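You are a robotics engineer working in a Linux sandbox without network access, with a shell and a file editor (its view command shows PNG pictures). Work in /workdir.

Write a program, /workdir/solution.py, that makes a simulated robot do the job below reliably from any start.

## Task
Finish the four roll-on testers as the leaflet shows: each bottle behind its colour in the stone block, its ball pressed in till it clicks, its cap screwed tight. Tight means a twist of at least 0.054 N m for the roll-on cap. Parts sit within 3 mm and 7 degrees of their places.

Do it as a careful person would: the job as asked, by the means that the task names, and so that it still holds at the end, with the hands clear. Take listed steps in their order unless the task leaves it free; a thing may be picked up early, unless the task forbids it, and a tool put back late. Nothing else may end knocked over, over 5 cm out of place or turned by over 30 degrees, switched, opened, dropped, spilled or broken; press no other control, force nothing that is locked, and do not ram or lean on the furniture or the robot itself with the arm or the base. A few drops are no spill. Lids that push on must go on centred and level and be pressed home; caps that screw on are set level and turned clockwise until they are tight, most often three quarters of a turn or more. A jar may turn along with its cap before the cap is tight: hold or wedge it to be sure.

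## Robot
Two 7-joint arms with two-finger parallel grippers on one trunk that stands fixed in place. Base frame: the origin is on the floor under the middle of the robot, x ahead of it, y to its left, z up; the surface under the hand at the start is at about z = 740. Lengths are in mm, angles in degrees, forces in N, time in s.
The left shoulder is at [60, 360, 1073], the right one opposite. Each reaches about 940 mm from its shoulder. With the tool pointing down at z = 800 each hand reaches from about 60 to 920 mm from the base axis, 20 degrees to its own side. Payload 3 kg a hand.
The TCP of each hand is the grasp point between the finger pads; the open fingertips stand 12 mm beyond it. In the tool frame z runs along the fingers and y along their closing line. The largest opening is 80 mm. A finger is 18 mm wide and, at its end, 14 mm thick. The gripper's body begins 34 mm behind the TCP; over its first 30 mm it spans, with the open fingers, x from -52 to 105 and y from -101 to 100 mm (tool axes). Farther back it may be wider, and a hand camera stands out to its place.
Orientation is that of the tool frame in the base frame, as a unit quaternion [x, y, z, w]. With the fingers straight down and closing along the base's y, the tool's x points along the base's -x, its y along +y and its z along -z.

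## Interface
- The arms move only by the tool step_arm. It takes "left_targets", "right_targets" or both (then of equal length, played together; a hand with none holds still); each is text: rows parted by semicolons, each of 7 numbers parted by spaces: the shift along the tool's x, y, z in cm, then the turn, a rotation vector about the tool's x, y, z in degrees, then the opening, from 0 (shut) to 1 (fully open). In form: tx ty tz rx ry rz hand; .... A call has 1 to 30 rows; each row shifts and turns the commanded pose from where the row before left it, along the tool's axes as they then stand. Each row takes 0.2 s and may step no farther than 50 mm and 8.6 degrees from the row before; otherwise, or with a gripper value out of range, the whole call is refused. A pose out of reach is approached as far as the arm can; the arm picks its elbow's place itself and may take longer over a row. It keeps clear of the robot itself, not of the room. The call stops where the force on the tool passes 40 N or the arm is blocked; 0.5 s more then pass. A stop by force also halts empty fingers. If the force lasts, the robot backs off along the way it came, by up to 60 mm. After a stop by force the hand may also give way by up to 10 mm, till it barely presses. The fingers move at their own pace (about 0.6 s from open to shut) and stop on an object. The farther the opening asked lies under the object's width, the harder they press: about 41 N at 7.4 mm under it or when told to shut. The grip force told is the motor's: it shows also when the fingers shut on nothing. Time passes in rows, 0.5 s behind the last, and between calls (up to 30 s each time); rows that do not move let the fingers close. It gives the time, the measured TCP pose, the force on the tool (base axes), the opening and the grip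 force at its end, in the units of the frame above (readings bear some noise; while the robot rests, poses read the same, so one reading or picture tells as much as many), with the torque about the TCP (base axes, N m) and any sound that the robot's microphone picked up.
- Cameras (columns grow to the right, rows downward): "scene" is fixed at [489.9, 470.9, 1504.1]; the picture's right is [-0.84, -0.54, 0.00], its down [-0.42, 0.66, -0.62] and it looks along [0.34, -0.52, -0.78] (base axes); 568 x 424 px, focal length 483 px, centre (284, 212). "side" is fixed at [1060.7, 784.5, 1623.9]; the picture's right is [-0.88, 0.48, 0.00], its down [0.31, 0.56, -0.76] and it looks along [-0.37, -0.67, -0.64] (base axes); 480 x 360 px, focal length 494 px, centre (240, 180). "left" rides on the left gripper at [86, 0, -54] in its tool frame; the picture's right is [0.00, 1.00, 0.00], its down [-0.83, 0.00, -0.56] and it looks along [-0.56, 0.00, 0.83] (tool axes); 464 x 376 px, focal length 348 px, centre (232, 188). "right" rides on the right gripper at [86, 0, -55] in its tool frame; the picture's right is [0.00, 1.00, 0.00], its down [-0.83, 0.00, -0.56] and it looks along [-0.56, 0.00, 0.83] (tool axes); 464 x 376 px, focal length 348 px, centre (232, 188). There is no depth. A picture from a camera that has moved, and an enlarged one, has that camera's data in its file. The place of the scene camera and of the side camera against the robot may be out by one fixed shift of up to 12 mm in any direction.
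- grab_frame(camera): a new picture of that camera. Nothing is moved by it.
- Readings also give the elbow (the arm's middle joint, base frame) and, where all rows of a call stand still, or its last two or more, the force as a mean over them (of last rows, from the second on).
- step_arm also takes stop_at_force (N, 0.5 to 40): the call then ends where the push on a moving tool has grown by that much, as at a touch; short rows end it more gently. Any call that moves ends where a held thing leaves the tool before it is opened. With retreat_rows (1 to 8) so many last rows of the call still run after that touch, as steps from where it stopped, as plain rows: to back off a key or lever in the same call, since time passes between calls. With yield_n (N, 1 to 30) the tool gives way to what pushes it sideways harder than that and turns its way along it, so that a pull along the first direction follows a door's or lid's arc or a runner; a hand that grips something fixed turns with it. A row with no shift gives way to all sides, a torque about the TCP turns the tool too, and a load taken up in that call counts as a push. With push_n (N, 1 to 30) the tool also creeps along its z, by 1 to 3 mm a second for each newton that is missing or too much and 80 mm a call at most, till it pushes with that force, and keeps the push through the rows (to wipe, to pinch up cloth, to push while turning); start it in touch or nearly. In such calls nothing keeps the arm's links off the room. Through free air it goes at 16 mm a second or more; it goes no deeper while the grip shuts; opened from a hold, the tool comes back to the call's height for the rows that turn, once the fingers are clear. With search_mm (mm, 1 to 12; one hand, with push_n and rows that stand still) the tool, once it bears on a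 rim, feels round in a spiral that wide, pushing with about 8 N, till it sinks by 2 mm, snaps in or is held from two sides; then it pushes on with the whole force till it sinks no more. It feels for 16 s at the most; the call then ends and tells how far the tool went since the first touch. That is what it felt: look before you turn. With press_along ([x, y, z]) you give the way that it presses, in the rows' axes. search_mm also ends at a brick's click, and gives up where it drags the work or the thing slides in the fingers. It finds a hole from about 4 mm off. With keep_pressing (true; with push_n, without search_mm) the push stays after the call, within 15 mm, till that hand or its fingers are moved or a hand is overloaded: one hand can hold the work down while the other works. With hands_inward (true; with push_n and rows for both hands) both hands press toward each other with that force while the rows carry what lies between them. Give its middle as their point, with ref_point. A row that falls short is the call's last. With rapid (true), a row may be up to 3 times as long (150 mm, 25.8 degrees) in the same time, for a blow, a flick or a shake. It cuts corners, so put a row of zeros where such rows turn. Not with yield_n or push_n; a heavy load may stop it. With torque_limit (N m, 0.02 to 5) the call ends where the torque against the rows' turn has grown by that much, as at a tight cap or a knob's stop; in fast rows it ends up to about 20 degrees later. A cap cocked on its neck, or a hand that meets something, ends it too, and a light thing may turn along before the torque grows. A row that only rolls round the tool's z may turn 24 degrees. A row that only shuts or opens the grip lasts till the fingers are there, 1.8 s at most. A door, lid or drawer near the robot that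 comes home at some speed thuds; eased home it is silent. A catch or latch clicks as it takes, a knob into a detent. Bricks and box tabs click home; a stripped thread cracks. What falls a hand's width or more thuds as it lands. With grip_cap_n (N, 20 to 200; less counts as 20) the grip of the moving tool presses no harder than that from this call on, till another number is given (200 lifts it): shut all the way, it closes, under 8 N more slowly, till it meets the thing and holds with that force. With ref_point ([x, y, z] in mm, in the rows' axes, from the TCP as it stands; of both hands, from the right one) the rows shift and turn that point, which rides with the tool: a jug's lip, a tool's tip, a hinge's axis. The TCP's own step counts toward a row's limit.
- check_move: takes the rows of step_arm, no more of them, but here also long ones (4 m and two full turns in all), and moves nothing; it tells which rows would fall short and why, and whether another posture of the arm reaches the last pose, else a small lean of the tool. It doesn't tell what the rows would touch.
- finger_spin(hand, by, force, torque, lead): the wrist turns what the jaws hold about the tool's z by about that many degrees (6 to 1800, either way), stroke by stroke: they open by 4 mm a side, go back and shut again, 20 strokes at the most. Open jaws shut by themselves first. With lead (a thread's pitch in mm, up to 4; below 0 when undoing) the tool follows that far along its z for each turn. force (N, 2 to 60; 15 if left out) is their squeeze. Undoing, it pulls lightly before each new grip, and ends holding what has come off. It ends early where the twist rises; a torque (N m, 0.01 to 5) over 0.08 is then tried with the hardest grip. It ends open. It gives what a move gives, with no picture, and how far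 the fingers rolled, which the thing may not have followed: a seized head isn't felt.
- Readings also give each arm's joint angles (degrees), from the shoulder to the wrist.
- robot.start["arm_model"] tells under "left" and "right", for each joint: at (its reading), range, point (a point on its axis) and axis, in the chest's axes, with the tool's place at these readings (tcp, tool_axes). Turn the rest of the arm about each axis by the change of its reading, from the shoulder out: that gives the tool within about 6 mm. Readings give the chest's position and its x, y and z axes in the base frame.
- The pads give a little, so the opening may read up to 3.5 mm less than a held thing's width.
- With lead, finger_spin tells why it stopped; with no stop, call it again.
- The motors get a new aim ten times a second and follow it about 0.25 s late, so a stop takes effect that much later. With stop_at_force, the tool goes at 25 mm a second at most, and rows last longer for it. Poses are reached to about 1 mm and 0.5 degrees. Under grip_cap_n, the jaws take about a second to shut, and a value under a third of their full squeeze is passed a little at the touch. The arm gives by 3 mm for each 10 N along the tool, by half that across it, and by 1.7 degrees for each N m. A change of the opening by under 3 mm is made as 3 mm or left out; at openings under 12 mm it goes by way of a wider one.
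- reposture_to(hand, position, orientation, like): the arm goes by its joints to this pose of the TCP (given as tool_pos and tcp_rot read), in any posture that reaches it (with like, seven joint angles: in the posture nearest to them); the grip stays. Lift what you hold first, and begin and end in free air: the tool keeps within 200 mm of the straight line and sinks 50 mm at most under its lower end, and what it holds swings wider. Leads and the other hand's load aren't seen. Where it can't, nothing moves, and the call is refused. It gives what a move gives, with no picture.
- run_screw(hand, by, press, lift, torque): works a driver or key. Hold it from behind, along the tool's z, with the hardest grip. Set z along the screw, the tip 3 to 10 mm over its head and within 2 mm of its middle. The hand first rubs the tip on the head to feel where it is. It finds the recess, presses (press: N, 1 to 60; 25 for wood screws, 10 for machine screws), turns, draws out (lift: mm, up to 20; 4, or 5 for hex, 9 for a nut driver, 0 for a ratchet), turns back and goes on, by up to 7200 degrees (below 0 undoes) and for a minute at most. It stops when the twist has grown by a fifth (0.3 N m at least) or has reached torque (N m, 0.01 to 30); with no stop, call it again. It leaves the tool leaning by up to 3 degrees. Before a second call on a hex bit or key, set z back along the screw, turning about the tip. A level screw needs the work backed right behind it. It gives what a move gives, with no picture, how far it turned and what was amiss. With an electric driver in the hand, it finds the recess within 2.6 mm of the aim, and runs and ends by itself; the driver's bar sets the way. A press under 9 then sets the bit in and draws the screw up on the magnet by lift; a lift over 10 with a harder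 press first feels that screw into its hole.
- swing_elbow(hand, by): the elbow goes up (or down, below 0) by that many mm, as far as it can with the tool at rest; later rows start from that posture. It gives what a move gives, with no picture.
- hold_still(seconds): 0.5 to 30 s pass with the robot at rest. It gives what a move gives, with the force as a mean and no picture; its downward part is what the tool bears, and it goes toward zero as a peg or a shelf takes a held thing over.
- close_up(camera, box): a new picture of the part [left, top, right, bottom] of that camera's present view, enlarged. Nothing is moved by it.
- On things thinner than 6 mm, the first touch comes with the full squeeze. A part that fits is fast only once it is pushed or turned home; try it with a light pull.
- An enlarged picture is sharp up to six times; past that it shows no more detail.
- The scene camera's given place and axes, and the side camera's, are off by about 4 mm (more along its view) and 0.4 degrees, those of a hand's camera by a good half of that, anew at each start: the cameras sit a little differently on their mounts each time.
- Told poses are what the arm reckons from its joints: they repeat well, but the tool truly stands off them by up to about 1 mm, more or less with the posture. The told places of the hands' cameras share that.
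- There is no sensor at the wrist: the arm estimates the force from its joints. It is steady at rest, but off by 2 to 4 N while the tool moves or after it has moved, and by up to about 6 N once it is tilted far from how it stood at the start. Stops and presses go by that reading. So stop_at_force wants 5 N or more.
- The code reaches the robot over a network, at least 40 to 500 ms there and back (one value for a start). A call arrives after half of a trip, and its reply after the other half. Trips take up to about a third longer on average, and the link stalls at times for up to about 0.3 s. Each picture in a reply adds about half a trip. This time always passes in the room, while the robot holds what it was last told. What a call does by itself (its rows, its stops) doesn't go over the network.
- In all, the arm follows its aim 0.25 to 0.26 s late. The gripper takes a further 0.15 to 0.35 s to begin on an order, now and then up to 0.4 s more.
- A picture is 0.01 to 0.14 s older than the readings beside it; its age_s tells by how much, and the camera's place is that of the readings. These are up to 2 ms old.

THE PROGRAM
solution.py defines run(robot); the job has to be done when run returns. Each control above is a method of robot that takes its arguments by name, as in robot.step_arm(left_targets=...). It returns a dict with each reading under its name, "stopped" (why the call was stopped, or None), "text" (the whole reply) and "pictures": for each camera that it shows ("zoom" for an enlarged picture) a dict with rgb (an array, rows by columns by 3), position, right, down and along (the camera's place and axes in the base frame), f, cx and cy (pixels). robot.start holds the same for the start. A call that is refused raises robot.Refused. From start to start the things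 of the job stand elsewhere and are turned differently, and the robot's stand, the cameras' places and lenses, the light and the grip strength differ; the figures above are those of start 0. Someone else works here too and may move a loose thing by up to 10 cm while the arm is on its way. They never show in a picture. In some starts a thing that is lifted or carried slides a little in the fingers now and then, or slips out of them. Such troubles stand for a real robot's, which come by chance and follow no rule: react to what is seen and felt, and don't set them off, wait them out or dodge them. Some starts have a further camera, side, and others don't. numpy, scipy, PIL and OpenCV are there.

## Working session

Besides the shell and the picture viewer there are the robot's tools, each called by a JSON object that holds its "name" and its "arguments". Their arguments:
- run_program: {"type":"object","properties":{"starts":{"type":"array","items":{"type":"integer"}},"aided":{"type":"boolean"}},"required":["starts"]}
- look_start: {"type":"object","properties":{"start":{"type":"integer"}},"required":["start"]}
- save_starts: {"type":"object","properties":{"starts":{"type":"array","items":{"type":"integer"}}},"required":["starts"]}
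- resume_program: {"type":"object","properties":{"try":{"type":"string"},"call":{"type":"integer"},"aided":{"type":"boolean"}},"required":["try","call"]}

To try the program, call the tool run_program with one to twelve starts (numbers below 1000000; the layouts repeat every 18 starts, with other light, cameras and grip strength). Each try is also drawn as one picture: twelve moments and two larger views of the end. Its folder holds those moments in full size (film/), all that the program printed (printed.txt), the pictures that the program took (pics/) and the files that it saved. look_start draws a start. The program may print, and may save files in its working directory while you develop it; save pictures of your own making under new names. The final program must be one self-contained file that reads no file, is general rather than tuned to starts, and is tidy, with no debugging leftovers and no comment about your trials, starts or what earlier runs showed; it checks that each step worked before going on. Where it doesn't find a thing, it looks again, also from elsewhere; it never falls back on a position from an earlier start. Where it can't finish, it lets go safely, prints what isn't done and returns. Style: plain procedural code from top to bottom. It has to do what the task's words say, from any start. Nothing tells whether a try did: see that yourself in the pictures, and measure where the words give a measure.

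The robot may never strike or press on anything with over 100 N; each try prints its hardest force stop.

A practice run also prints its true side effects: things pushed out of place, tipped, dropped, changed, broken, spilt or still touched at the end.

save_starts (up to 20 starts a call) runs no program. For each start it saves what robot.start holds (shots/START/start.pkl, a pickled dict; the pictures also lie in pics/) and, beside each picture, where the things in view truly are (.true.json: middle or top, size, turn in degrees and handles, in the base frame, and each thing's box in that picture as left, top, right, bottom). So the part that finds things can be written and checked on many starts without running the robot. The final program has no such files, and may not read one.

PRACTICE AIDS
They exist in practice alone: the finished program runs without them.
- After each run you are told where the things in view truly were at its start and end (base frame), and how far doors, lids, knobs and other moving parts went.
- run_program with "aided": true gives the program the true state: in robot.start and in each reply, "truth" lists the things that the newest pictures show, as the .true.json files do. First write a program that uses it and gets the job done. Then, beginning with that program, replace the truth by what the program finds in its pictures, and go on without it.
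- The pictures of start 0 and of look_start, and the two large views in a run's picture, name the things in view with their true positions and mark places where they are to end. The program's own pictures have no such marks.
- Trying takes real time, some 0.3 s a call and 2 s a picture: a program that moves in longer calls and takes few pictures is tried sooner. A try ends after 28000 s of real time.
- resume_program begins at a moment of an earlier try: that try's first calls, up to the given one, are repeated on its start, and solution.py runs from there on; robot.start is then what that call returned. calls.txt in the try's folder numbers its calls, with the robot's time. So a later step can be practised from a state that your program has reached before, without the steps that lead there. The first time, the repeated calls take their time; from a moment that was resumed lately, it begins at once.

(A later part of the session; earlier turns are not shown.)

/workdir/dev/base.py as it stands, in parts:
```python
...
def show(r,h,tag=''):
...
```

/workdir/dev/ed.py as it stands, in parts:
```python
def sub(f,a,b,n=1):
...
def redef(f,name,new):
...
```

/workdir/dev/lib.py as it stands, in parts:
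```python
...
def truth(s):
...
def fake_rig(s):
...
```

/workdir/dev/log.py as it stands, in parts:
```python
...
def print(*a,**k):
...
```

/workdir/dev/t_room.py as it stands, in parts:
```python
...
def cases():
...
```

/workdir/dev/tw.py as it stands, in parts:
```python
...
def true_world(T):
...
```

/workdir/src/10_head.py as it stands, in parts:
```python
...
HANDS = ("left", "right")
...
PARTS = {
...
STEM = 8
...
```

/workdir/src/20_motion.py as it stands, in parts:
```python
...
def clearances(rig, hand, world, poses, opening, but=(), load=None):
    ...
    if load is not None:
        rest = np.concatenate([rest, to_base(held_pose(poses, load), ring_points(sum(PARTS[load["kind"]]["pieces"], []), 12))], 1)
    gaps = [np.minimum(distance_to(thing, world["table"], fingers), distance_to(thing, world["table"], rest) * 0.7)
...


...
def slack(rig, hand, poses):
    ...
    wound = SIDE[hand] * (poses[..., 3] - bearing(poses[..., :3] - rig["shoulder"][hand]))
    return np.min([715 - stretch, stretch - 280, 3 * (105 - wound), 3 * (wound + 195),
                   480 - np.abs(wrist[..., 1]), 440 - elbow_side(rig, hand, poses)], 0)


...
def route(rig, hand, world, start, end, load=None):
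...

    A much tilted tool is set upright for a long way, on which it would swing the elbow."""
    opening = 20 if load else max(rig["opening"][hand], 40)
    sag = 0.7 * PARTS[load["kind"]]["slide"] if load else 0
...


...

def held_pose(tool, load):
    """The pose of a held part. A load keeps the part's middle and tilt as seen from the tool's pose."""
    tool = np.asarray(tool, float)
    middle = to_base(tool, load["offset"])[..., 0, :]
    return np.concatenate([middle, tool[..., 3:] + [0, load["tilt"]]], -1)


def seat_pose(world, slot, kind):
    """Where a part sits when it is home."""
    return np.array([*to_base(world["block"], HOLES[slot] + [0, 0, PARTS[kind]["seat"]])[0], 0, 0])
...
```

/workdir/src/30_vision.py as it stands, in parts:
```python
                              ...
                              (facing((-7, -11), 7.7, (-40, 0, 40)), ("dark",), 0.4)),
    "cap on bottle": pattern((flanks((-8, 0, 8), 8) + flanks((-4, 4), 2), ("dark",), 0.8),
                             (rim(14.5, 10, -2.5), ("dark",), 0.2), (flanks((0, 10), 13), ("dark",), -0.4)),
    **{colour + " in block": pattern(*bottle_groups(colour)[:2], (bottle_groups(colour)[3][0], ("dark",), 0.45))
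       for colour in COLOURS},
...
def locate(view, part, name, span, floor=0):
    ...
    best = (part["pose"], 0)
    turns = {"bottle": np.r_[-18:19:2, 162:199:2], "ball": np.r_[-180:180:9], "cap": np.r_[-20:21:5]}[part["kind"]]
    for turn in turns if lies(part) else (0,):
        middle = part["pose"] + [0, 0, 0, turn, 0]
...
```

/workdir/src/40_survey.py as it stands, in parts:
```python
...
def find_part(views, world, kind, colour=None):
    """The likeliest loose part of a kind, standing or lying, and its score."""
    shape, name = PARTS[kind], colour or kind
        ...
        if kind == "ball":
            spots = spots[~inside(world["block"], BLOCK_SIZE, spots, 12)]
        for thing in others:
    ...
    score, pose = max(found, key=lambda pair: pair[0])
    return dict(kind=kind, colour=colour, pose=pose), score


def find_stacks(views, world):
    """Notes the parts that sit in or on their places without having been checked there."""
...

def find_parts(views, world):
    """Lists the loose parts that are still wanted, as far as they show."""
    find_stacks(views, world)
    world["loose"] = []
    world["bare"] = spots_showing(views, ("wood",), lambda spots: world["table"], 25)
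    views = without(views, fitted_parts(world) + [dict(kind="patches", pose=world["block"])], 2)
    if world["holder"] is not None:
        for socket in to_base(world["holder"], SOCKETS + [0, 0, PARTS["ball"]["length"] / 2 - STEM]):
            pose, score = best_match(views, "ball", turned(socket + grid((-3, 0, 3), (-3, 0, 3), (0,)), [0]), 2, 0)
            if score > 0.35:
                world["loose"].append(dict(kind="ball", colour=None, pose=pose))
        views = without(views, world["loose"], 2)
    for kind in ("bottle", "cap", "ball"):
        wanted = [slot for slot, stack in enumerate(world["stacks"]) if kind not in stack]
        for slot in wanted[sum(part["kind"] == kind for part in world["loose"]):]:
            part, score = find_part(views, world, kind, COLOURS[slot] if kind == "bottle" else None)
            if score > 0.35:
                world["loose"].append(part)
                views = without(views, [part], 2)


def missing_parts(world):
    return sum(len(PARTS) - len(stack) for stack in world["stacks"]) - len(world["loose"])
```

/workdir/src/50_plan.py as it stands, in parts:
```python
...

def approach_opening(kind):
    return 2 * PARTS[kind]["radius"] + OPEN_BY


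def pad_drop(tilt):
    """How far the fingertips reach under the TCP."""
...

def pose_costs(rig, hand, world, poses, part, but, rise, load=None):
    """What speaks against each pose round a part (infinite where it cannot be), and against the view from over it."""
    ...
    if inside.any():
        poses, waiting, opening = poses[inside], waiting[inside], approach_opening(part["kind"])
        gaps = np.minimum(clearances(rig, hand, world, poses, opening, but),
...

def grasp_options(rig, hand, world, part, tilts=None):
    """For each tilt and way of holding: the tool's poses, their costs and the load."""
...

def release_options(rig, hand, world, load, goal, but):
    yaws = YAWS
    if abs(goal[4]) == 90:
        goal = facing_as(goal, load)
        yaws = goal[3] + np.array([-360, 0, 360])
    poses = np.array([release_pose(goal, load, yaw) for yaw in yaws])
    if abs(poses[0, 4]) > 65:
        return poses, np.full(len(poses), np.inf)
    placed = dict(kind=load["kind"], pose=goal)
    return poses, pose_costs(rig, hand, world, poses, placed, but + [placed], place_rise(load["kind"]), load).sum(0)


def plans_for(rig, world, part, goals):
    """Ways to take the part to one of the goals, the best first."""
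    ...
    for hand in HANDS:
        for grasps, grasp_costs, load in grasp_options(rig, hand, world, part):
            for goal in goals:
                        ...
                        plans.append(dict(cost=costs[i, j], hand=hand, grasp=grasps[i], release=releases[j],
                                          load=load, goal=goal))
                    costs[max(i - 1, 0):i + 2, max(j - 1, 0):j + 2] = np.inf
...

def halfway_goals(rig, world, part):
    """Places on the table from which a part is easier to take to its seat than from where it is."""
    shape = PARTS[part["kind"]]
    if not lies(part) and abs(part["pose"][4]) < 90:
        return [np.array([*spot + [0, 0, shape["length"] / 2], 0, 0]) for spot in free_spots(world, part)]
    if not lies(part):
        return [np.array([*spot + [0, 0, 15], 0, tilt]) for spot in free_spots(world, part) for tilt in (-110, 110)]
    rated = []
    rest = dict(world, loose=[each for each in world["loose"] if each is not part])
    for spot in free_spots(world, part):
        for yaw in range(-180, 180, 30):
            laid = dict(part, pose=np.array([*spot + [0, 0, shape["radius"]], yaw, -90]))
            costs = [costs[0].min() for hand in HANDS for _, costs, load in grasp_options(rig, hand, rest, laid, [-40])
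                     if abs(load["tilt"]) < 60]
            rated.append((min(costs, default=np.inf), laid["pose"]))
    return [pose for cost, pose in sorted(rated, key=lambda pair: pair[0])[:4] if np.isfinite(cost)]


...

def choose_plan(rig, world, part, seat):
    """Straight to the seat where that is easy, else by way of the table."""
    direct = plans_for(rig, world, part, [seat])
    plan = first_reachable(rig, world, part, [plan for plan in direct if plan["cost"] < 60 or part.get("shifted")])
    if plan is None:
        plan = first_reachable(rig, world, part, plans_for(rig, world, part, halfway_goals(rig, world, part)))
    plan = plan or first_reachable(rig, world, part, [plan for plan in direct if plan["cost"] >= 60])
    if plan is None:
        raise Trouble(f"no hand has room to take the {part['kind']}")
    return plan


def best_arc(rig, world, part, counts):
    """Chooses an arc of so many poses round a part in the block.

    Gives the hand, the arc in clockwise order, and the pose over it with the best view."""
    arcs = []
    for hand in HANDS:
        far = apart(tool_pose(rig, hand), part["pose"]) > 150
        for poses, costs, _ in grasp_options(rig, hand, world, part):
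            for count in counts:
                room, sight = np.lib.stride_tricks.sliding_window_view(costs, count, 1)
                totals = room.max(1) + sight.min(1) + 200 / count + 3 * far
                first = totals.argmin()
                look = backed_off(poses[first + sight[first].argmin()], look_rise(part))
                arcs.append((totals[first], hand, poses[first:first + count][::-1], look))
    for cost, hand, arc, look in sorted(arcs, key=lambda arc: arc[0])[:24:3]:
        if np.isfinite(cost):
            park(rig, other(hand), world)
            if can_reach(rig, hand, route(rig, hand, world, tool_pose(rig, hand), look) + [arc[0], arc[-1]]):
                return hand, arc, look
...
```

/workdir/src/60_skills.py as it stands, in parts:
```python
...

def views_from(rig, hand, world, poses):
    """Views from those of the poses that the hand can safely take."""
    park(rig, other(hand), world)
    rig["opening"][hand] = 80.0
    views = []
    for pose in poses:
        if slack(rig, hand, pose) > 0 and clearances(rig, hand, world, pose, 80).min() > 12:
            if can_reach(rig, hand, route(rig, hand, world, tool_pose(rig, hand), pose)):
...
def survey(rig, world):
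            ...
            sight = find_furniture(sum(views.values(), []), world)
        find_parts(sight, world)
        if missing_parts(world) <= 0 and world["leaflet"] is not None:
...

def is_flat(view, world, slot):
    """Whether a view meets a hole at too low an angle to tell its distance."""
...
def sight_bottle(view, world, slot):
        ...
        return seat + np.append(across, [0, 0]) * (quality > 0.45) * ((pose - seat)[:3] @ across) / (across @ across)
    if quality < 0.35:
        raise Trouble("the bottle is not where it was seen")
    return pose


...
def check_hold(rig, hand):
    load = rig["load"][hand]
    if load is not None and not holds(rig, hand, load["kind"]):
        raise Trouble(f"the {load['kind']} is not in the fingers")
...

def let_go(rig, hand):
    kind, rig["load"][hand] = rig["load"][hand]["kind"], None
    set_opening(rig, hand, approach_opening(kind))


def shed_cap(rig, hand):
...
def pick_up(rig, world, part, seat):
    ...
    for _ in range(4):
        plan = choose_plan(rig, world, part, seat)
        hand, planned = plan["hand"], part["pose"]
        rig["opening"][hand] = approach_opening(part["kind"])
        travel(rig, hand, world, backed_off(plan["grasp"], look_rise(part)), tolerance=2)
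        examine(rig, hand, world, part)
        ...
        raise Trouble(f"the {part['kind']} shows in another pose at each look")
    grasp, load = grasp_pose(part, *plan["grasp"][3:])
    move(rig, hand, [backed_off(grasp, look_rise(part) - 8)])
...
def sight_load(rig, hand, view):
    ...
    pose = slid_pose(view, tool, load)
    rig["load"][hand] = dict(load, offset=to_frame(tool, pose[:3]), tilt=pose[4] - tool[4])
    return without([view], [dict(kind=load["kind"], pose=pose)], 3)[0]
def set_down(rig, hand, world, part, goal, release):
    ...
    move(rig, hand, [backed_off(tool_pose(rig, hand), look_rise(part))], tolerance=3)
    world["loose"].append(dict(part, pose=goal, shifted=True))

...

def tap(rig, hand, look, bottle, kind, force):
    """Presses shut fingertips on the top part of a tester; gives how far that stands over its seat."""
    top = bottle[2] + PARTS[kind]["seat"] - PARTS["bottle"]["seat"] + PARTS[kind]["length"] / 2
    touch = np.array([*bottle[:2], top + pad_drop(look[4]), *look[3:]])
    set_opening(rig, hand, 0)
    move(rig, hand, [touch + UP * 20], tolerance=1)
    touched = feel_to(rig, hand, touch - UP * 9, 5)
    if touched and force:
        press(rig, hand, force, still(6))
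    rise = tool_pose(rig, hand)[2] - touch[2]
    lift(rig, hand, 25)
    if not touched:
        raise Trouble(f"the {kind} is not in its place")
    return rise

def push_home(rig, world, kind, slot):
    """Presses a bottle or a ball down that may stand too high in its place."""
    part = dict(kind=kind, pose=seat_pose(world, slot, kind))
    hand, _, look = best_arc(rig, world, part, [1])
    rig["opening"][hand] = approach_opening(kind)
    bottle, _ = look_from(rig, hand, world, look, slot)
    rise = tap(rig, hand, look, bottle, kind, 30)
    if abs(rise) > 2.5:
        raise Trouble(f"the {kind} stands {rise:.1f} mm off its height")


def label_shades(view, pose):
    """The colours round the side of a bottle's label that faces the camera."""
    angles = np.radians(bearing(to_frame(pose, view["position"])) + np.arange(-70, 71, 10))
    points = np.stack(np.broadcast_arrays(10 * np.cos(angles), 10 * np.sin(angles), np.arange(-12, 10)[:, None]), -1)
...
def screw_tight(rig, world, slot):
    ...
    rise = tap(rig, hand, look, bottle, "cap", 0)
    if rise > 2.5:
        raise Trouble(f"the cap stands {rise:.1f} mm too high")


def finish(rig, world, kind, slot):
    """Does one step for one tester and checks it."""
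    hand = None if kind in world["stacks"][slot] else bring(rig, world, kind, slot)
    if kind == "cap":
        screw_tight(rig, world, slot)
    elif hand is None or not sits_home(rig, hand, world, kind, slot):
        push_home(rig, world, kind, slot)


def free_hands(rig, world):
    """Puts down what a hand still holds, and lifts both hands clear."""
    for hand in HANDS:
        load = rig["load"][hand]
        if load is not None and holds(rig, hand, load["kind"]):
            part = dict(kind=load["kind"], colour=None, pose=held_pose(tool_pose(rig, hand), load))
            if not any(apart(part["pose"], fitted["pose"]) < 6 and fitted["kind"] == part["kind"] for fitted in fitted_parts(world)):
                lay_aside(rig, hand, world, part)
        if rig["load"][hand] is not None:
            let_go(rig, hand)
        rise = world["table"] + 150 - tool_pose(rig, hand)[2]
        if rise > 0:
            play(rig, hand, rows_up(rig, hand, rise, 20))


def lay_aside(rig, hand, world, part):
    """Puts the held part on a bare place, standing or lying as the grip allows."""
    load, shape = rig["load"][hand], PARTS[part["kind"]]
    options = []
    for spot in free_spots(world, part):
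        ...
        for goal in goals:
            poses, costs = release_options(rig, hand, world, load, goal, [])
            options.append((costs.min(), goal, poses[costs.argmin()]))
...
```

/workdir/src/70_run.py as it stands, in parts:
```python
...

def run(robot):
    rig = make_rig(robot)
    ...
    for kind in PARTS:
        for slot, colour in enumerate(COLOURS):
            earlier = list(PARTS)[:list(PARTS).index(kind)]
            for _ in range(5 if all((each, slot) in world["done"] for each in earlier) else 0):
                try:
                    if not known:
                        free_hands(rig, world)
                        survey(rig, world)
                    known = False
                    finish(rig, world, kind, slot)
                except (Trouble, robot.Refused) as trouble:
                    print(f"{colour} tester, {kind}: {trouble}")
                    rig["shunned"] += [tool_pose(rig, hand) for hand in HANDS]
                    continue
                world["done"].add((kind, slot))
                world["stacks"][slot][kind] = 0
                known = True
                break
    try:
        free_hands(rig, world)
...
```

```bash
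cd /workdir && cp -r src src_038 && cd dev && python3 - <<'EOF'
from ed import *
# ---- motion
sub('20_motion.py','return np.min([715 - stretch, stretch - 280, 3 * (105 - wound), 3 * (wound + 195),','return np.min([715 - stretch, stretch - 280 - 3 * np.abs(poses[..., 4]), 3 * (105 - wound), 3 * (wound + 195),')
sub('20_motion.py','opening = 20 if load else max(rig["opening"][hand], 40)','opening = load["width"] if load else max(rig["opening"][hand], 40)')
redef('20_motion.py','held_pose','''
def held_pose(tool, load):
    """The pose of a held part. A load keeps the part's middle, turn and tilt as seen from the tool's pose.

    A part held by its ends (with a turn) only rolls when the tool tilts."""
    tool = np.asarray(tool, float)
    middle = to_base(tool, load["offset"])[..., 0, :]
    return np.concatenate([middle, tool[..., 3:] * [1, not load["turn"]] + [load["turn"], load["tilt"]]], -1)
''')
# ---- plan
sub('50_plan.py','''def approach_opening(kind):
    return 2 * PARTS[kind]["radius"] + OPEN_BY
''','''def approach_opening(kind):
    return 2 * PARTS[kind]["radius"] + OPEN_BY
''')
redef('50_plan.py','grasp_pose','''
def grasp_pose(part, yaw, tilt, shift=0, open_by=OPEN_BY):
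    """The tool's pose round a part, and the load that this grip gives.

    A lying part is held by its sides or by its ends, as the yaw has it. shift moves the pads along their width."""
    shape, pose = PARTS[part["kind"]], part["pose"].copy()
    width, turn = 2 * shape["radius"], 0
    if lies(part):
        quarters = round((yaw - pose[3]) / 90)
        yaw, rise = pose[3] + 90 * quarters, max(pad_drop(tilt) + 2.5 - shape["radius"], 0)
        if quarters % 2:
            width, turn = shape["length"], -90 * quarters
            point = backed_off(np.array([*pose[:3], yaw, tilt]), rise)[:3]
        else:
            pose[3:] = yaw, wrap(pose[4] * (-1) ** (quarters // 2))
            point, shift = to_base(pose, [0, 0, shape["grip"] - 4 + shift])[0] + [0, 0, rise], 0
    else:
        pose[3] = yaw
        point = pose[:3] + [0, 0, shape["grip"]]
        if part["kind"] == "ball":
            point[2] += pad_drop(tilt) - pad_drop(0) - (abs(pose[4]) > 90) * (STEM - 1)
    tool = np.array([*to_base([*point, yaw, 0], [shift, 0, 0])[0], yaw, tilt])
    return tool, dict(kind=part["kind"], colour=part.get("colour"), width=width, opening=width + open_by,
                      offset=to_frame(tool, pose[:3]), turn=turn, tilt=pose[4] - tilt * (not turn))
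''')
sub('50_plan.py','def pose_costs(rig, hand, world, poses, part, but, rise, load=None):','def pose_costs(rig, hand, world, poses, part, but, rise, opening, load=None):')
sub('50_plan.py','poses, waiting, opening = poses[inside], waiting[inside], approach_opening(part["kind"])','poses, waiting = poses[inside], waiting[inside]')
redef('50_plan.py','grasp_options','''
def grips_for(part, cramped=False):
    """Ways to hold a part, as (yaws, tilt, shift, open_by): the usual ones, or those for getting it out of a corner."""
    tilts = (0, 8, -8, 16, -16, 24, -24, 32, -32, 45, -45)
    if not lies(part):
        grips = [(YAWS, tilt, shift) for tilt in tilts for shift in ((-5, 0, 5) if cramped else (0,))]
    elif cramped:
        along = np.array([0, -0.22, -0.44]) * PARTS[part["kind"]]["length"]
        grips = [(windings(part["pose"][3] + turn), tilt, shift) for turn in (0, 90, 180, 270) for tilt in tilts
                 for shift in ((-5, 0, 5) if turn % 180 else along)]
    else:
        grips = [(windings(part["pose"][3] + turn), tilt, 0) for turn in (0, 180) for tilt in range(-50, 36, 5)]
    return [(*grip, 8 if cramped else OPEN_BY) for grip in grips if part["kind"] != "cap" or abs(grip[1]) >= CAP_SLANT]


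def grasp_options(rig, hand, world, part, grips):
    """For each grip that there is room for: the tool's poses, their costs, the load and the grip without its yaws."""
    for yaws, *grip in grips:
        poses, loads = zip(*[grasp_pose(part, yaw, *grip) for yaw in yaws])
        costs = pose_costs(rig, hand, world, np.array(poses), part, [part], look_rise(part), loads[0]["opening"])
        if np.isfinite(costs).any():
            yield np.array(poses), costs, loads[0], grip
''')
sub('50_plan.py','''def pad_drop(''','''def windings(yaw):
    return wrap(yaw) + np.array([-360, 0, 360])


def pad_drop(''')
redef('50_plan.py','release_options','''
def release_options(rig, hand, world, load, goal, but):
    """The tool's poses that bring a load to the goal, and their costs."""
    yaws = YAWS
    if abs(goal[4]) == 90:
        goal = facing_as(goal, load)
        yaws = windings(goal[3] - load["turn"])
    poses = np.array([release_pose(goal, load, yaw) for yaw in yaws])
    if abs(poses[0, 4]) > 65:
        return poses, np.full(len(poses), np.inf)
    placed, rise = dict(kind=load["kind"], pose=goal), place_rise(load["kind"])
    return poses, pose_costs(rig, hand, world, poses, placed, but + [placed], rise, load["opening"], load).sum(0)
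''')
sub('50_plan.py','def plans_for(rig, world, part, goals):','def plans_for(rig, world, part, goals, cramped=False):')
sub('50_plan.py','for grasps, grasp_costs, load in grasp_options(rig, hand, world, part):','for grasps, grasp_costs, load, grip in grasp_options(rig, hand, world, part, grips_for(part, cramped)):')
sub('50_plan.py','load=load, goal=goal))','grip=grip, load=load, goal=goal))')
redef('50_plan.py','halfway_goals','''
def halfway_goals(rig, world, part):
    """Places on the table from which a part is easier to take to its seat than from where it is."""
    shape, spots = PARTS[part["kind"]], free_spots(world, part)
    if abs(part["pose"][4]) > 135:
        return [np.array([*spot + [0, 0, 15], 0, tilt]) for spot in spots for tilt in (-110, 110)]
    if not lies(part) or part.get("shifted"):
        return [np.array([*spot + [0, 0, shape["length"] / 2], 0, 0]) for spot in spots]
    rated = []
    rest = dict(world, loose=[each for each in world["loose"] if each is not part])
    for spot in spots:
        for yaw in range(-180, 180, 30):
            laid = dict(part, pose=np.array([*spot + [0, 0, shape["radius"]], yaw, -90]))
            options = [option for hand in HANDS for option in grasp_options(rig, hand, rest, laid, [(windings(yaw), -40)])]
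            rated.append((min([costs[0].min() for _, costs, _, _ in options], default=np.inf), laid["pose"]))
    return [pose for cost, pose in sorted(rated, key=lambda pair: pair[0])[:4] if np.isfinite(cost)]
''')
redef('50_plan.py','choose_plan','''
def choose_plan(rig, world, part, seat):
    """Straight to the seat where that is easy, else by way of the table."""
    direct = plans_for(rig, world, part, [seat])
    plan = first_reachable(rig, world, part, [plan for plan in direct if plan["cost"] < 60 or part.get("shifted")])
    if plan is None:
        goals = halfway_goals(rig, world, part)
        plan = (first_reachable(rig, world, part, plans_for(rig, world, part, goals))
                or first_reachable(rig, world, part, [plan for plan in direct if plan["cost"] >= 60])
                or first_reachable(rig, world, part, plans_for(rig, world, part, goals, cramped=True)))
    if plan is None:
        raise Trouble(f"no hand has room to take the {part['kind']}")
    return plan


def look_poses(rig, world, part):
    """A hand, and poses from which its camera sees a part from three sides, or as many as it can."""
    choices = []
    for hand in HANDS:
        poses = np.vstack([backed_off(grid(*part["pose"][:3, None], YAWS, (0, 20, -20)), rise) for rise in (60, 100)])
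        costs = pose_costs(rig, hand, world, poses, part, [part], 10, 40).sum(0) + 0.1 * (poses[:, 2] - part["pose"][2])
        chosen, total = [], 0
        for _ in range(3):
            total += min(costs.min(), 100)
            if np.isfinite(costs.min()):
                chosen.append(backed_off(poses[costs.argmin()], 10))
                costs[np.abs(wrap(poses[:, 3] - chosen[-1][3])) < 70] = np.inf
        choices.append((total, hand, sorted(chosen, key=lambda pose: pose[3])))
    return min(choices, key=lambda choice: choice[0])[1:]
''')
sub('50_plan.py','for poses, costs, _ in grasp_options(rig, hand, world, part):','for poses, costs, _, _ in grasp_options(rig, hand, world, part, grips_for(part)):')
# ---- vision
sub('30_vision.py','''    turns = {"bottle": np.r_[-18:19:2, 162:199:2], "ball": np.r_[-180:180:9], "cap": np.r_[-20:21:5]}[part["kind"]]
    for turn in turns if lies(part) else (0,):''','''    for turn in range(-21, 22, 3) if lies(part) else (0,):''')
sub('30_vision.py','''    "cap on bottle": pattern((flanks((-8, 0, 8), 8) + flanks((-4, 4), 2), ("dark",), 0.8),
                             (rim(14.5, 10, -2.5), ("dark",), 0.2), (flanks((0, 10), 13), ("dark",), -0.4)),
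''','')
# ---- survey
redef('40_survey.py','find_stacks','''
def recognise(views, world, part):
    """Tries a part in all attitudes round its place against close views; gives the best pose and its score."""
    shape, shifts = PARTS[part["kind"]], np.arange(-15, 15.1, 1.25)
    attitudes = [(shape["length"] / 2, 0, 0)] + [(shape["radius"], yaw, -90) for yaw in range(0, 360, 5)]
    if part["kind"] == "ball":
        attitudes += [(shape["length"] / 2, 0, 180), (shape["length"] / 2 - STEM, 0, 0)]
    spots = part["pose"][:3] + grid(shifts, shifts, (0,))
    spots[:, 2] = ground(world, spots)
    found = []
    for height, yaw, tilt in attitudes:
        poses = turned(spots + [0, 0, height], [yaw], tilt)
        middle = dict(part, pose=poses[len(poses) // 2])
        scores = np.mean([edge_scores(view, middle, poses, middle["pose"][2] - height - 0.5) for view in views], 0)
        scores += 0.4 * match(views, part["colour"] or part["kind"], poses)
        found.append((scores.max(), poses[scores.argmax()]))
    return max(found, key=lambda pair: pair[0])[::-1]
''')
redef('40_survey.py','find_parts','''
def find_parts(views, world):
    """Lists the loose parts that are still wanted, as far as they show. Those that have turned up anew are strays."""
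    before, world["loose"] = world["loose"], []
    world["bare"] = spots_showing(views, ("wood",), lambda spots: world["table"], 25)
    views = without(views, fitted_parts(world) + [dict(kind="patches", pose=world["block"])], 2)
    if world["holder"] is not None:
        for socket in to_base(world["holder"], SOCKETS + [0, 0, PARTS["ball"]["length"] / 2 - STEM]):
            pose, score = best_match(views, "ball", turned(socket + grid((-3, 0, 3), (-3, 0, 3), (0,)), [0]), 2, 0)
            if score > 0.35:
                world["loose"].append(dict(kind="ball", colour=None, pose=pose, score=score))
        views = without(views, world["loose"], 2)
    for kind in ("bottle", "cap", "ball"):
        if kind == "ball":
            views = without(views, [dict(kind="block", pose=world["block"])], 2)
        wanted = [slot for slot, stack in enumerate(world["stacks"]) if kind not in stack]
        for slot in wanted[sum(part["kind"] == kind for part in world["loose"]):]:
            part = find_part(views, world, kind, COLOURS[slot] if kind == "bottle" else None)
            if part["score"] > 0.35:
                world["loose"].append(part)
                views = without(views, [part], 2)
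    for part in world["loose"] if before or any(world["stacks"]) else []:
        part["stray"] = all(old.get("stray") or np.linalg.norm((old["pose"] - part["pose"])[:3]) > 6 for old in before)
''')
sub('40_survey.py','''    """The likeliest loose part of a kind, standing or lying, and its score."""''','''    """The likeliest loose part of a kind, standing or lying."""''')
sub('40_survey.py','return dict(kind=kind, colour=colour, pose=pose), score','return dict(kind=kind, colour=colour, pose=pose, score=score)')
sub('40_survey.py','BLOCK_SIZE, spots, 12)]','BLOCK_SIZE, spots, 4)]')
# ---- skills
sub('60_skills.py','''def is_flat(''','''def inspect(rig, world, part):
    """Looks at a part from several sides to tell how it has come to rest."""
    hand, poses = look_poses(rig, world, part)
    views = views_from(rig, hand, world, poses, 40)
    pose, score = recognise(views, world, part) if views else (None, 0)
    if score < 0.45:
        world["doubted"].append(part["pose"])
        raise Trouble(f"the {part['kind']} does not show from close by")
    part["pose"] = pose


def is_flat(''')
sub('60_skills.py','def views_from(rig, hand, world, poses):','def views_from(rig, hand, world, poses, opening=80.0):')
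sub('60_skills.py','''    rig["opening"][hand] = 80.0
    views = []
    for pose in poses:
        if slack(rig, hand, pose) > 0 and clearances(rig, hand, world, pose, 80).min() > 12:''','''    rig["opening"][hand] = opening
    views = []
    for pose in poses:
        if slack(rig, hand, pose) > 0 and clearances(rig, hand, world, pose, opening).min() > opening / 7:''')
redef('60_skills.py','holds','''
def holds(rig, hand):
    return -5 < reading(rig, hand, "opening") - rig["load"][hand]["width"] < 1.5
''')
sub('60_skills.py','if load is not None and not holds(rig, hand, load["kind"]):','if load is not None and not holds(rig, hand):')
redef('60_skills.py','let_go','''
def let_go(rig, hand):
    load, rig["load"][hand] = rig["load"][hand], None
    set_opening(rig, hand, load["opening"])
''')
sub('60_skills.py','''        rig["opening"][hand] = approach_opening(part["kind"])
        travel(rig, hand, world, backed_off(plan''','''        rig["opening"][hand] = plan["load"]["opening"]
        travel(rig, hand, world, backed_off(plan''')
sub('60_skills.py','grasp, load = grasp_pose(part, *plan["grasp"][3:])','grasp, load = grasp_pose(part, plan["grasp"][3], *plan["grip"])')
sub('60_skills.py','tilt=pose[4] - tool[4])','tilt=pose[4] - tool[4] * (not load["turn"]))')
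sub('60_skills.py','dict(part, pose=goal, shifted=True))','dict(part, pose=goal, shifted=True, stray=goal[4] % 90 != 0))')
sub('60_skills.py','''    if quality < 0.35:
        raise Trouble("the bottle is not where it was seen")''','''    if quality < 0.35:
        if ("bottle", slot) not in world["done"]:
            world["stacks"][slot].clear()
        raise Trouble("the bottle is not where it was seen")''')
redef('60_skills.py','bring','''
def expect(world, kind, slot):
    """Notes that a part is in its place, or may be."""
    world["stacks"][slot].setdefault(kind, THREAD_RISE if kind == "cap" else 0)


def choose_part(rig, world, kind, slot):
    """The handiest loose part for a slot. Where there is none, it is to be felt for in the slot itself."""
    parts = [part for part in world["loose"] if part["kind"] == kind and part["colour"] in (None, COLOURS[slot])]
    if not parts:
        expect(world, kind, slot)
        raise Trouble(f"no {kind} is to be seen")
    part = min(parts, key=lambda part: apart(part["pose"], seat_pose(world, slot, kind)) + 300 * lies(part)
               + 600 * part.get("stray", 0) - 2000 * ("shifted" in part))
    if part.get("stray") or (lies(part) and kind != "cap"):
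        inspect(rig, world, part)
    part["stray"] = True
    return part


def bring(rig, world, kind, slot):
    """Takes a loose part of this kind to a slot and presses it in; gives the hand, which then stands over it."""
    for _ in range(4):
        part, seat = choose_part(rig, world, kind, slot), seat_pose(world, slot, kind)
        plan = pick_up(rig, world, part, seat)
        hand = plan["hand"]
        if plan["goal"] is seat:
            break
        set_down(rig, hand, world, part, plan["goal"], plan["release"])
    else:
        raise Trouble(f"the {kind} cannot be brought to its place")
    rig["clicked"] = False
    put_in(rig, hand, world, slot, plan["release"][3])
    expect(world, kind, slot)
    if kind == "cap":
        shed_cap(rig, hand)
    else:
        press(rig, hand, {"bottle": 12, "ball": 28}[kind], still(5))
        let_go(rig, hand)
    lift(rig, hand, 12)
    move(rig, hand, [backed_off(tool_pose(rig, hand), 38)], tolerance=3)
    return hand
''')
redef('60_skills.py','tap','''
def tap(rig, hand, look, bottle, kind, force):
    """Presses shut fingertips on the top part of a tester; gives how far that stands over its seat."""
    top = bottle[2] + PARTS[kind]["seat"] - PARTS["bottle"]["seat"] + PARTS[kind]["length"] / 2
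    touch = np.array([*bottle[:2], top + pad_drop(look[4]), *look[3:]])
    move(rig, hand, [touch + UP * 28], tolerance=1)
    set_opening(rig, hand, 0)
    if feel_to(rig, hand, touch - UP * 9, 5) and force and -2.5 < tool_pose(rig, hand)[2] - touch[2] < 10:
        press(rig, hand, force, still(6))
    rise = tool_pose(rig, hand)[2] - touch[2]
    lift(rig, hand, 25)
    return rise
''')
redef('60_skills.py','push_home','''
def push_home(rig, world, kind, slot):
    """Feels whether a part is in its place; a bottle or a ball is pressed down there."""
    part = dict(kind=kind, pose=seat_pose(world, slot, kind))
    hand, _, look = best_arc(rig, world, part, [1])
    rig["opening"][hand] = approach_opening(kind)
    bottle, _ = look_from(rig, hand, world, look, slot)
    rise = tap(rig, hand, look, bottle, kind, 0 if kind == "cap" else 30)
    if rise < -2.5 or (kind == "bottle" and rise > 10):
        del world["stacks"][slot][kind]
        raise Trouble(f"the {kind} is not in its place")
    if rise > 2.5 and kind != "cap":
        raise Trouble(f"the {kind} stands {rise:.1f} mm too high")
''')
sub('60_skills.py','''    if rise > 2.5:
        raise Trouble(f"the cap stands {rise:.1f} mm too high")''','''    if abs(rise) > 2.5:
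        raise Trouble(f"the cap stands {rise:.1f} mm off its height")''')
redef('60_skills.py','finish','''
def finish(rig, world, kind, slot):
    """Does one step for one tester and checks it."""
    hand = None if kind in world["stacks"][slot] else bring(rig, world, kind, slot)
    if hand is None or (kind != "cap" and not sits_home(rig, hand, world, kind, slot)):
        push_home(rig, world, kind, slot)
    if kind == "cap":
        screw_tight(rig, world, slot)
''')
redef('60_skills.py','free_hands','''
def free_hands(rig, world):
    """Puts down what a hand still holds, and lifts both hands clear. What was lost over its place may be in it."""
    for hand in HANDS:
        load = rig["load"][hand]
        if load is not None:
            part = dict(kind=load["kind"], colour=load["colour"], pose=held_pose(tool_pose(rig, hand), load))
            slot = np.argmin(apart(to_base(world["block"], HOLES), part["pose"]))
            over = apart(seat_pose(world, slot, part["kind"]), part["pose"]) < 12
            if holds(rig, hand) and not (over and part["kind"] in world["stacks"][slot]):
                lay_aside(rig, hand, world, part)
            else:
                let_go(rig, hand)
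                if over and part["colour"] in (None, COLOURS[slot]):
                    expect(world, part["kind"], slot)
        rise = world["table"] + 150 - tool_pose(rig, hand)[2]
        if rise > 0:
            play(rig, hand, rows_up(rig, hand, rise, 20))
''')
sub('70_run.py','''        for slot, colour in enumerate(COLOURS):
            earlier = list(PARTS)[:list(PARTS).index(kind)]
            for _ in range(5 if all((each, slot) in world["done"] for each in earlier) else 0):
                try:
                    if not known:
                        free_hands(rig, world)
                        survey(rig, world)
                    known = False
                    finish(rig, world, kind, slot)
                except (Trouble, robot.Refused) as trouble:
                    print(f"{colour} tester, {kind}: {trouble}")
                    rig["shunned"] += [tool_pose(rig, hand) for hand in HANDS]
                    continue
                world["done"].add((kind, slot))
                world["stacks"][slot][kind] = 0
                known = True
                break
''','''        for slot, colour in list(enumerate(COLOURS)) * ROUNDS:
            if kind != next((each for each in PARTS if (each, slot) not in world["done"]), None):
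                continue
            try:
                if not known:
                    free_hands(rig, world)
                    survey(rig, world)
                known = False
                finish(rig, world, kind, slot)
            except (Trouble, robot.Refused) as trouble:
                print(f"{colour} tester, {kind}: {trouble}")
                rig["shunned"] += [tool_pose(rig, hand) for hand in HANDS]
                continue
            world["done"].add((kind, slot))
            world["stacks"][slot][kind] = 0
            known = True
''')
sub('70_run.py','def run(robot):','ROUNDS = 7  # How often a step is tried at the most.\n\n\ndef run(robot):')
EOF
cat > t_mc.py <<'EOF'
from show import *
import lib,copy,random
from t_room import top
lib.park=lambda *a:None; lib.can_reach=lambda *a:True
def chain(rig,w,p,slot):
    o=''; seat=seat_pose(w,slot,p['kind']); w=dict(w)
    try:
        for _ in range(4):
            P=choose_plan(rig,w,p,seat); o+='%s c%.0f g%.0f/%.0f %s%s r%.0f/%.0f'%(P['hand'][0],P['cost'],*P['grasp'][3:],'ENDS' if P['load']['turn'] else '',P['grip'][1:] if P['grip'][2]<10 else '',*P['release'][3:])
            if P['goal'] is seat: return True,o
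            o+=' > '; g=P['goal'].copy()
            if g[4]%90: g[2]=740+PARTS[p['kind']]['radius']; g[3]=P['release'][3]; g[4]=90*np.sign(g[4])
            q=dict(p,pose=g,shifted=True); w['loose']=[x for x in w['loose'] if x is not p]+[q]; p=q
    except Trouble as e: o+='NONE'
    return False,o
if __name__=='__main__':
    for s,w,p,slot in pickle.load(open('/tmp/cases.pkl','rb')):
        t=time.process_time(); print(s,p['kind'],p['pose'],chain(fake_rig(s),w,p,slot),'%.0fs'%(time.process_time()-t))
EOF
python3 t_mc.py
```

```text
3 ball [ 680.93 -164.86  764.81    0.      0.  ] (True, 'r c24 g60/0  r30/0') 3s
8 cap [635.04  22.51 750.11 135.33 -90.  ] (False, 'NONE') 12s
9 bottle [664.9  187.86 750.3  202.79 -90.  ] (True, 'l c6 g23/0 [np.float64(-30.8), 8] r-30/0 > r c51 g150/-50  r60/40') 8s
12 cap [582.99  85.8  750.63  81.43 -90.  ] (True, 'l c17 g-9/16 ENDS[-5, 8] r-90/0 > l c61 g0/-50  r-105/40') 8s
1 bottle [482.09 173.62 750.29 274.97 -90.  ] (True, 'r c39 g95/25  r135/-65') 1s
1 bottle [715.02 182.81 750.29 263.97 -90.  ] (False, 'NONE') 6s
1 cap [632.59  59.48 782.79   0.     0.  ] (True, 'r c58 g150/16 [-5, 8] r150/16 > r c3 g45/8  r30/8') 24s
6 bottle [542.82 147.03 750.2  289.58 -90.  ] (False, 'NONE') 7s
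6 bottle [750.39  27.4  750.2   88.83 -90.  ] (True, 'r c13 g-1/8 ENDS[-5, 8] r-60/0 > r c43 g30/-45  r0/45') 4s
```

```bash
cd /workdir/dev && cat > t_mc2.py <<'EOF'
from t_mc import *
def gap(w,p):
    sh=PARTS[p['kind']]; L=sh['length']/2; r=sh['radius']
    if lies(p): pts=to_base([*p['pose'][:4],0],[[x,y,0] for x in np.linspace(-L,L,12) for y in(-r,r)]+[[x,0,0] for x in(-L,L)])
    else: pts=p['pose'][:3]+ring_points([(0,r)],16)
    pts=pts.copy(); pts[:,2]=742
    G=[(distance_to(t,740,pts[None])[0],k,t) for k,t in enumerate(obstacles(w,[]))]
    return min(G,key=lambda g:g[0])
def stage(s,kind,slot,later):
    w=true_world(truth(s)); w['bare']=grid(np.arange(330,960,25),np.arange(-520,470,25),(740,)); K=list(PARTS); src=None
    for k in K[:K.index(kind)+1]:
        for j in range(4):
            if k==kind and j>slot and not later: break
            c=[p for p in w['loose'] if p['kind']==k and p['colour'] in(None,COLOURS[j])]
            p=min(c,key=lambda p:apart(p['pose'],seat_pose(w,j,k))) if c else None
            w['loose']=[q for q in w['loose'] if q is not p]
            if (k,j)==(kind,slot): src=p
            else: w['stacks'][j][k]=0
    return w,src
def sample(rnd):
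    while True:
        s=rnd.randrange(18); kind=rnd.choice(list(PARTS)); slot=rnd.randrange(4); w,src=stage(s,kind,slot,False)
        if src is None or w['leaflet'] is None or w['holder'] is None: continue
        sh=PARTS[kind]; f=rnd.random(); xy=src['pose'][:2]*(1-f)+seat_pose(w,slot,kind)[:2]*f+[rnd.gauss(0,20),rnd.gauss(0,20)]
        lying=rnd.random()<0.6
        p=dict(src,pose=np.array([*xy,740+(sh['radius'] if lying else sh['length']/2),rnd.uniform(-180,180)*lying,-90 if lying else 180*(kind=='ball')],float))
        if gap(w,p)[0]<0.3: continue
        if lying:
            d=turn_of([0,0,0,p['pose'][3],0])[:,1]
            for _ in range(int(rnd.uniform(0,120))):
                q=dict(p,pose=p['pose']+[*d,0,0]); g,_,t=gap(w,q)
                if g<0.3:
                    if not t['radius'] and rnd.random()<0.6:
                        for turn in range(90):
                            a=(p['pose'][3]-t['pose'][3]+45)%90-45
                            if abs(a)<1.5: break
                            q=dict(p,pose=p['pose']+[0,0,0,-np.sign(a),0])
                            if gap(w,q)[0]<0.3: break
                            p=q
                            for _ in range(2):
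                                q=dict(p,pose=p['pose']+[*d*0.5,0,0])
                                if gap(w,q)[0]>=0.3: p=q
                    break
                p=q
        return s,slot,p
if __name__=='__main__':
    rnd=random.Random(int(sys.argv[1])); bad=[]; N=int(sys.argv[2])
    for i in range(N):
        s,slot,p=sample(rnd); rig=fake_rig(s)
        for later in (False,True):
            w,_=stage(s,p['kind'],slot,later); w['loose'].append(p); ok,o=chain(rig,w,p,slot)
            if ok: break
        print(i,s,slot,p['kind'],p['pose'].round(),ok,'later' if later else '',o.replace('np.float64',''),flush=True)
        if not ok: bad.append((s,w,p,slot))
    pickle.dump(bad,open('/tmp/bad%s.pkl'%sys.argv[1],'wb')); print(len(bad),'of',N)
EOF
export OMP_NUM_THREADS=1 OPENBLAS_NUM_THREADS=1; timeout 570 python3 t_mc2.py 1 50 > /tmp/mc1.txt & timeout 570 python3 t_mc2.py 2 50 > /tmp/mc2.txt; wait; grep -h "False\| of " /tmp/mc1.txt /tmp/mc2.txt; grep -c later /tmp/mc?.txt; grep -c ENDS /tmp/mc?.txt; head -20 /tmp/mc1.txt
```

```text
8 16 1 ball [708. -62. 751.   0. 180.] False later NONE
23 7 0 ball [636. -78. 751.   0. 180.] False later r c58 g75/24  r75/-46 > NONE
30 11 0 cap [522.  -8. 750.  44. -90.] False later NONE
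37 4 2 cap [679. -38. 750.  47. -90.] False later NONE
43 16 0 ball [638. -63. 747. 111. -90.] False later NONE
47 16 0 ball [705. -26. 751.  -0. 180.] False later NONE
48 6 3 cap [631. -72. 754.   0.   0.] False later NONE
7 of 50
8 1 0 ball [ 671. -124.  747.  183.  -90.] False later NONE
40 13 1 cap [676.  33. 750.  20. -90.] False later NONE
2 of 50
/tmp/mc1.txt:8
/tmp/mc2.txt:2
/tmp/mc1.txt:7
/tmp/mc2.txt:10
0 4 0 cap [528.  48. 754.   0.   0.] True  l c3 g-15/8  r-30/8
1 13 0 cap [503. -61. 750. -56. -90.] True  l c26 g-146/-45 ENDS[5, 8] r-90/0 > l c28 g0/-35  r30/55
2 11 3 bottle [537. 114. 775.  -0.   0.] True  l c4 g-120/0  r-30/0
3 9 3 cap [ 681.  -77.  750. -104.  -90.] True  r c55 g-14/-24 ENDS[-5, 8] r30/0 > l c32 g-60/-40  r60/50
4 16 3 ball [624. -85. 747. 106. -90.] True  l c88 g-74/0 [(-9.68), 8] r-180/0 > l c29 g0/-40  r0/50
5 8 0 bottle [631. 235. 775.  -0.   0.] True  l c2 g0/0  r-60/0
6 3 1 cap [ 633.  -74.  750. -119.  -90.] True  r c20 g-29/-24 ENDS[-5, 8] r60/0 > l c60 g-30/-45  r-150/45
7 9 2 ball [661. -65. 747. 107. -90.] True  r c15 g107/5  r0/5 > l c35 g0/-40  r60/50
8 16 1 ball [708. -62. 751.   0. 180.] False later NONE
9 13 2 bottle [ 677.  105.  750. -141.  -90.] True  l c4 g-141/0  r-60/0 > l c42 g-60/-45  r-105/45
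10 4 0 bottle [502. 180. 750. 118. -90.] True  r c9 g118/-10  r30/-10 > r c40 g30/-50  r0/40
11 16 3 bottle [679. 195. 775.   0.   0.] True  l c3 g45/0  r45/0
12 15 3 bottle [744. 229. 775.   0.   0.] True  l c3 g-45/0  r-45/0
13 15 1 cap [577. -78. 750.  14. -90.] True  l c5 g14/10  r0/10 > l c79 g0/-40  r-105/50
14 9 0 cap [596.  67. 754.  -0.   0.] True  l c16 g15/16  r-60/16
15 3 1 bottle [ 655.   80.  750. -120.  -90.] True  l c9 g60/0  r0/0 > r c62 g0/25  r-60/-65
16 17 3 cap [ 607. -142.  750.  -91.  -90.] True  r c59 g89/25  r-45/-65
17 8 3 bottle [715. 185. 750. 168. -90.] True  l c7 g-102/16 ENDS[-5, 8] r60/0 > l c44 g-30/-45  r15/45
18 7 0 ball [ 582.  -63.  747. -173.  -90.] True  r c48 g7/25  r135/-65
19 16 1 cap [554. -63. 754.  -0.   0.] True  r c17 g60/8  r30/8
```

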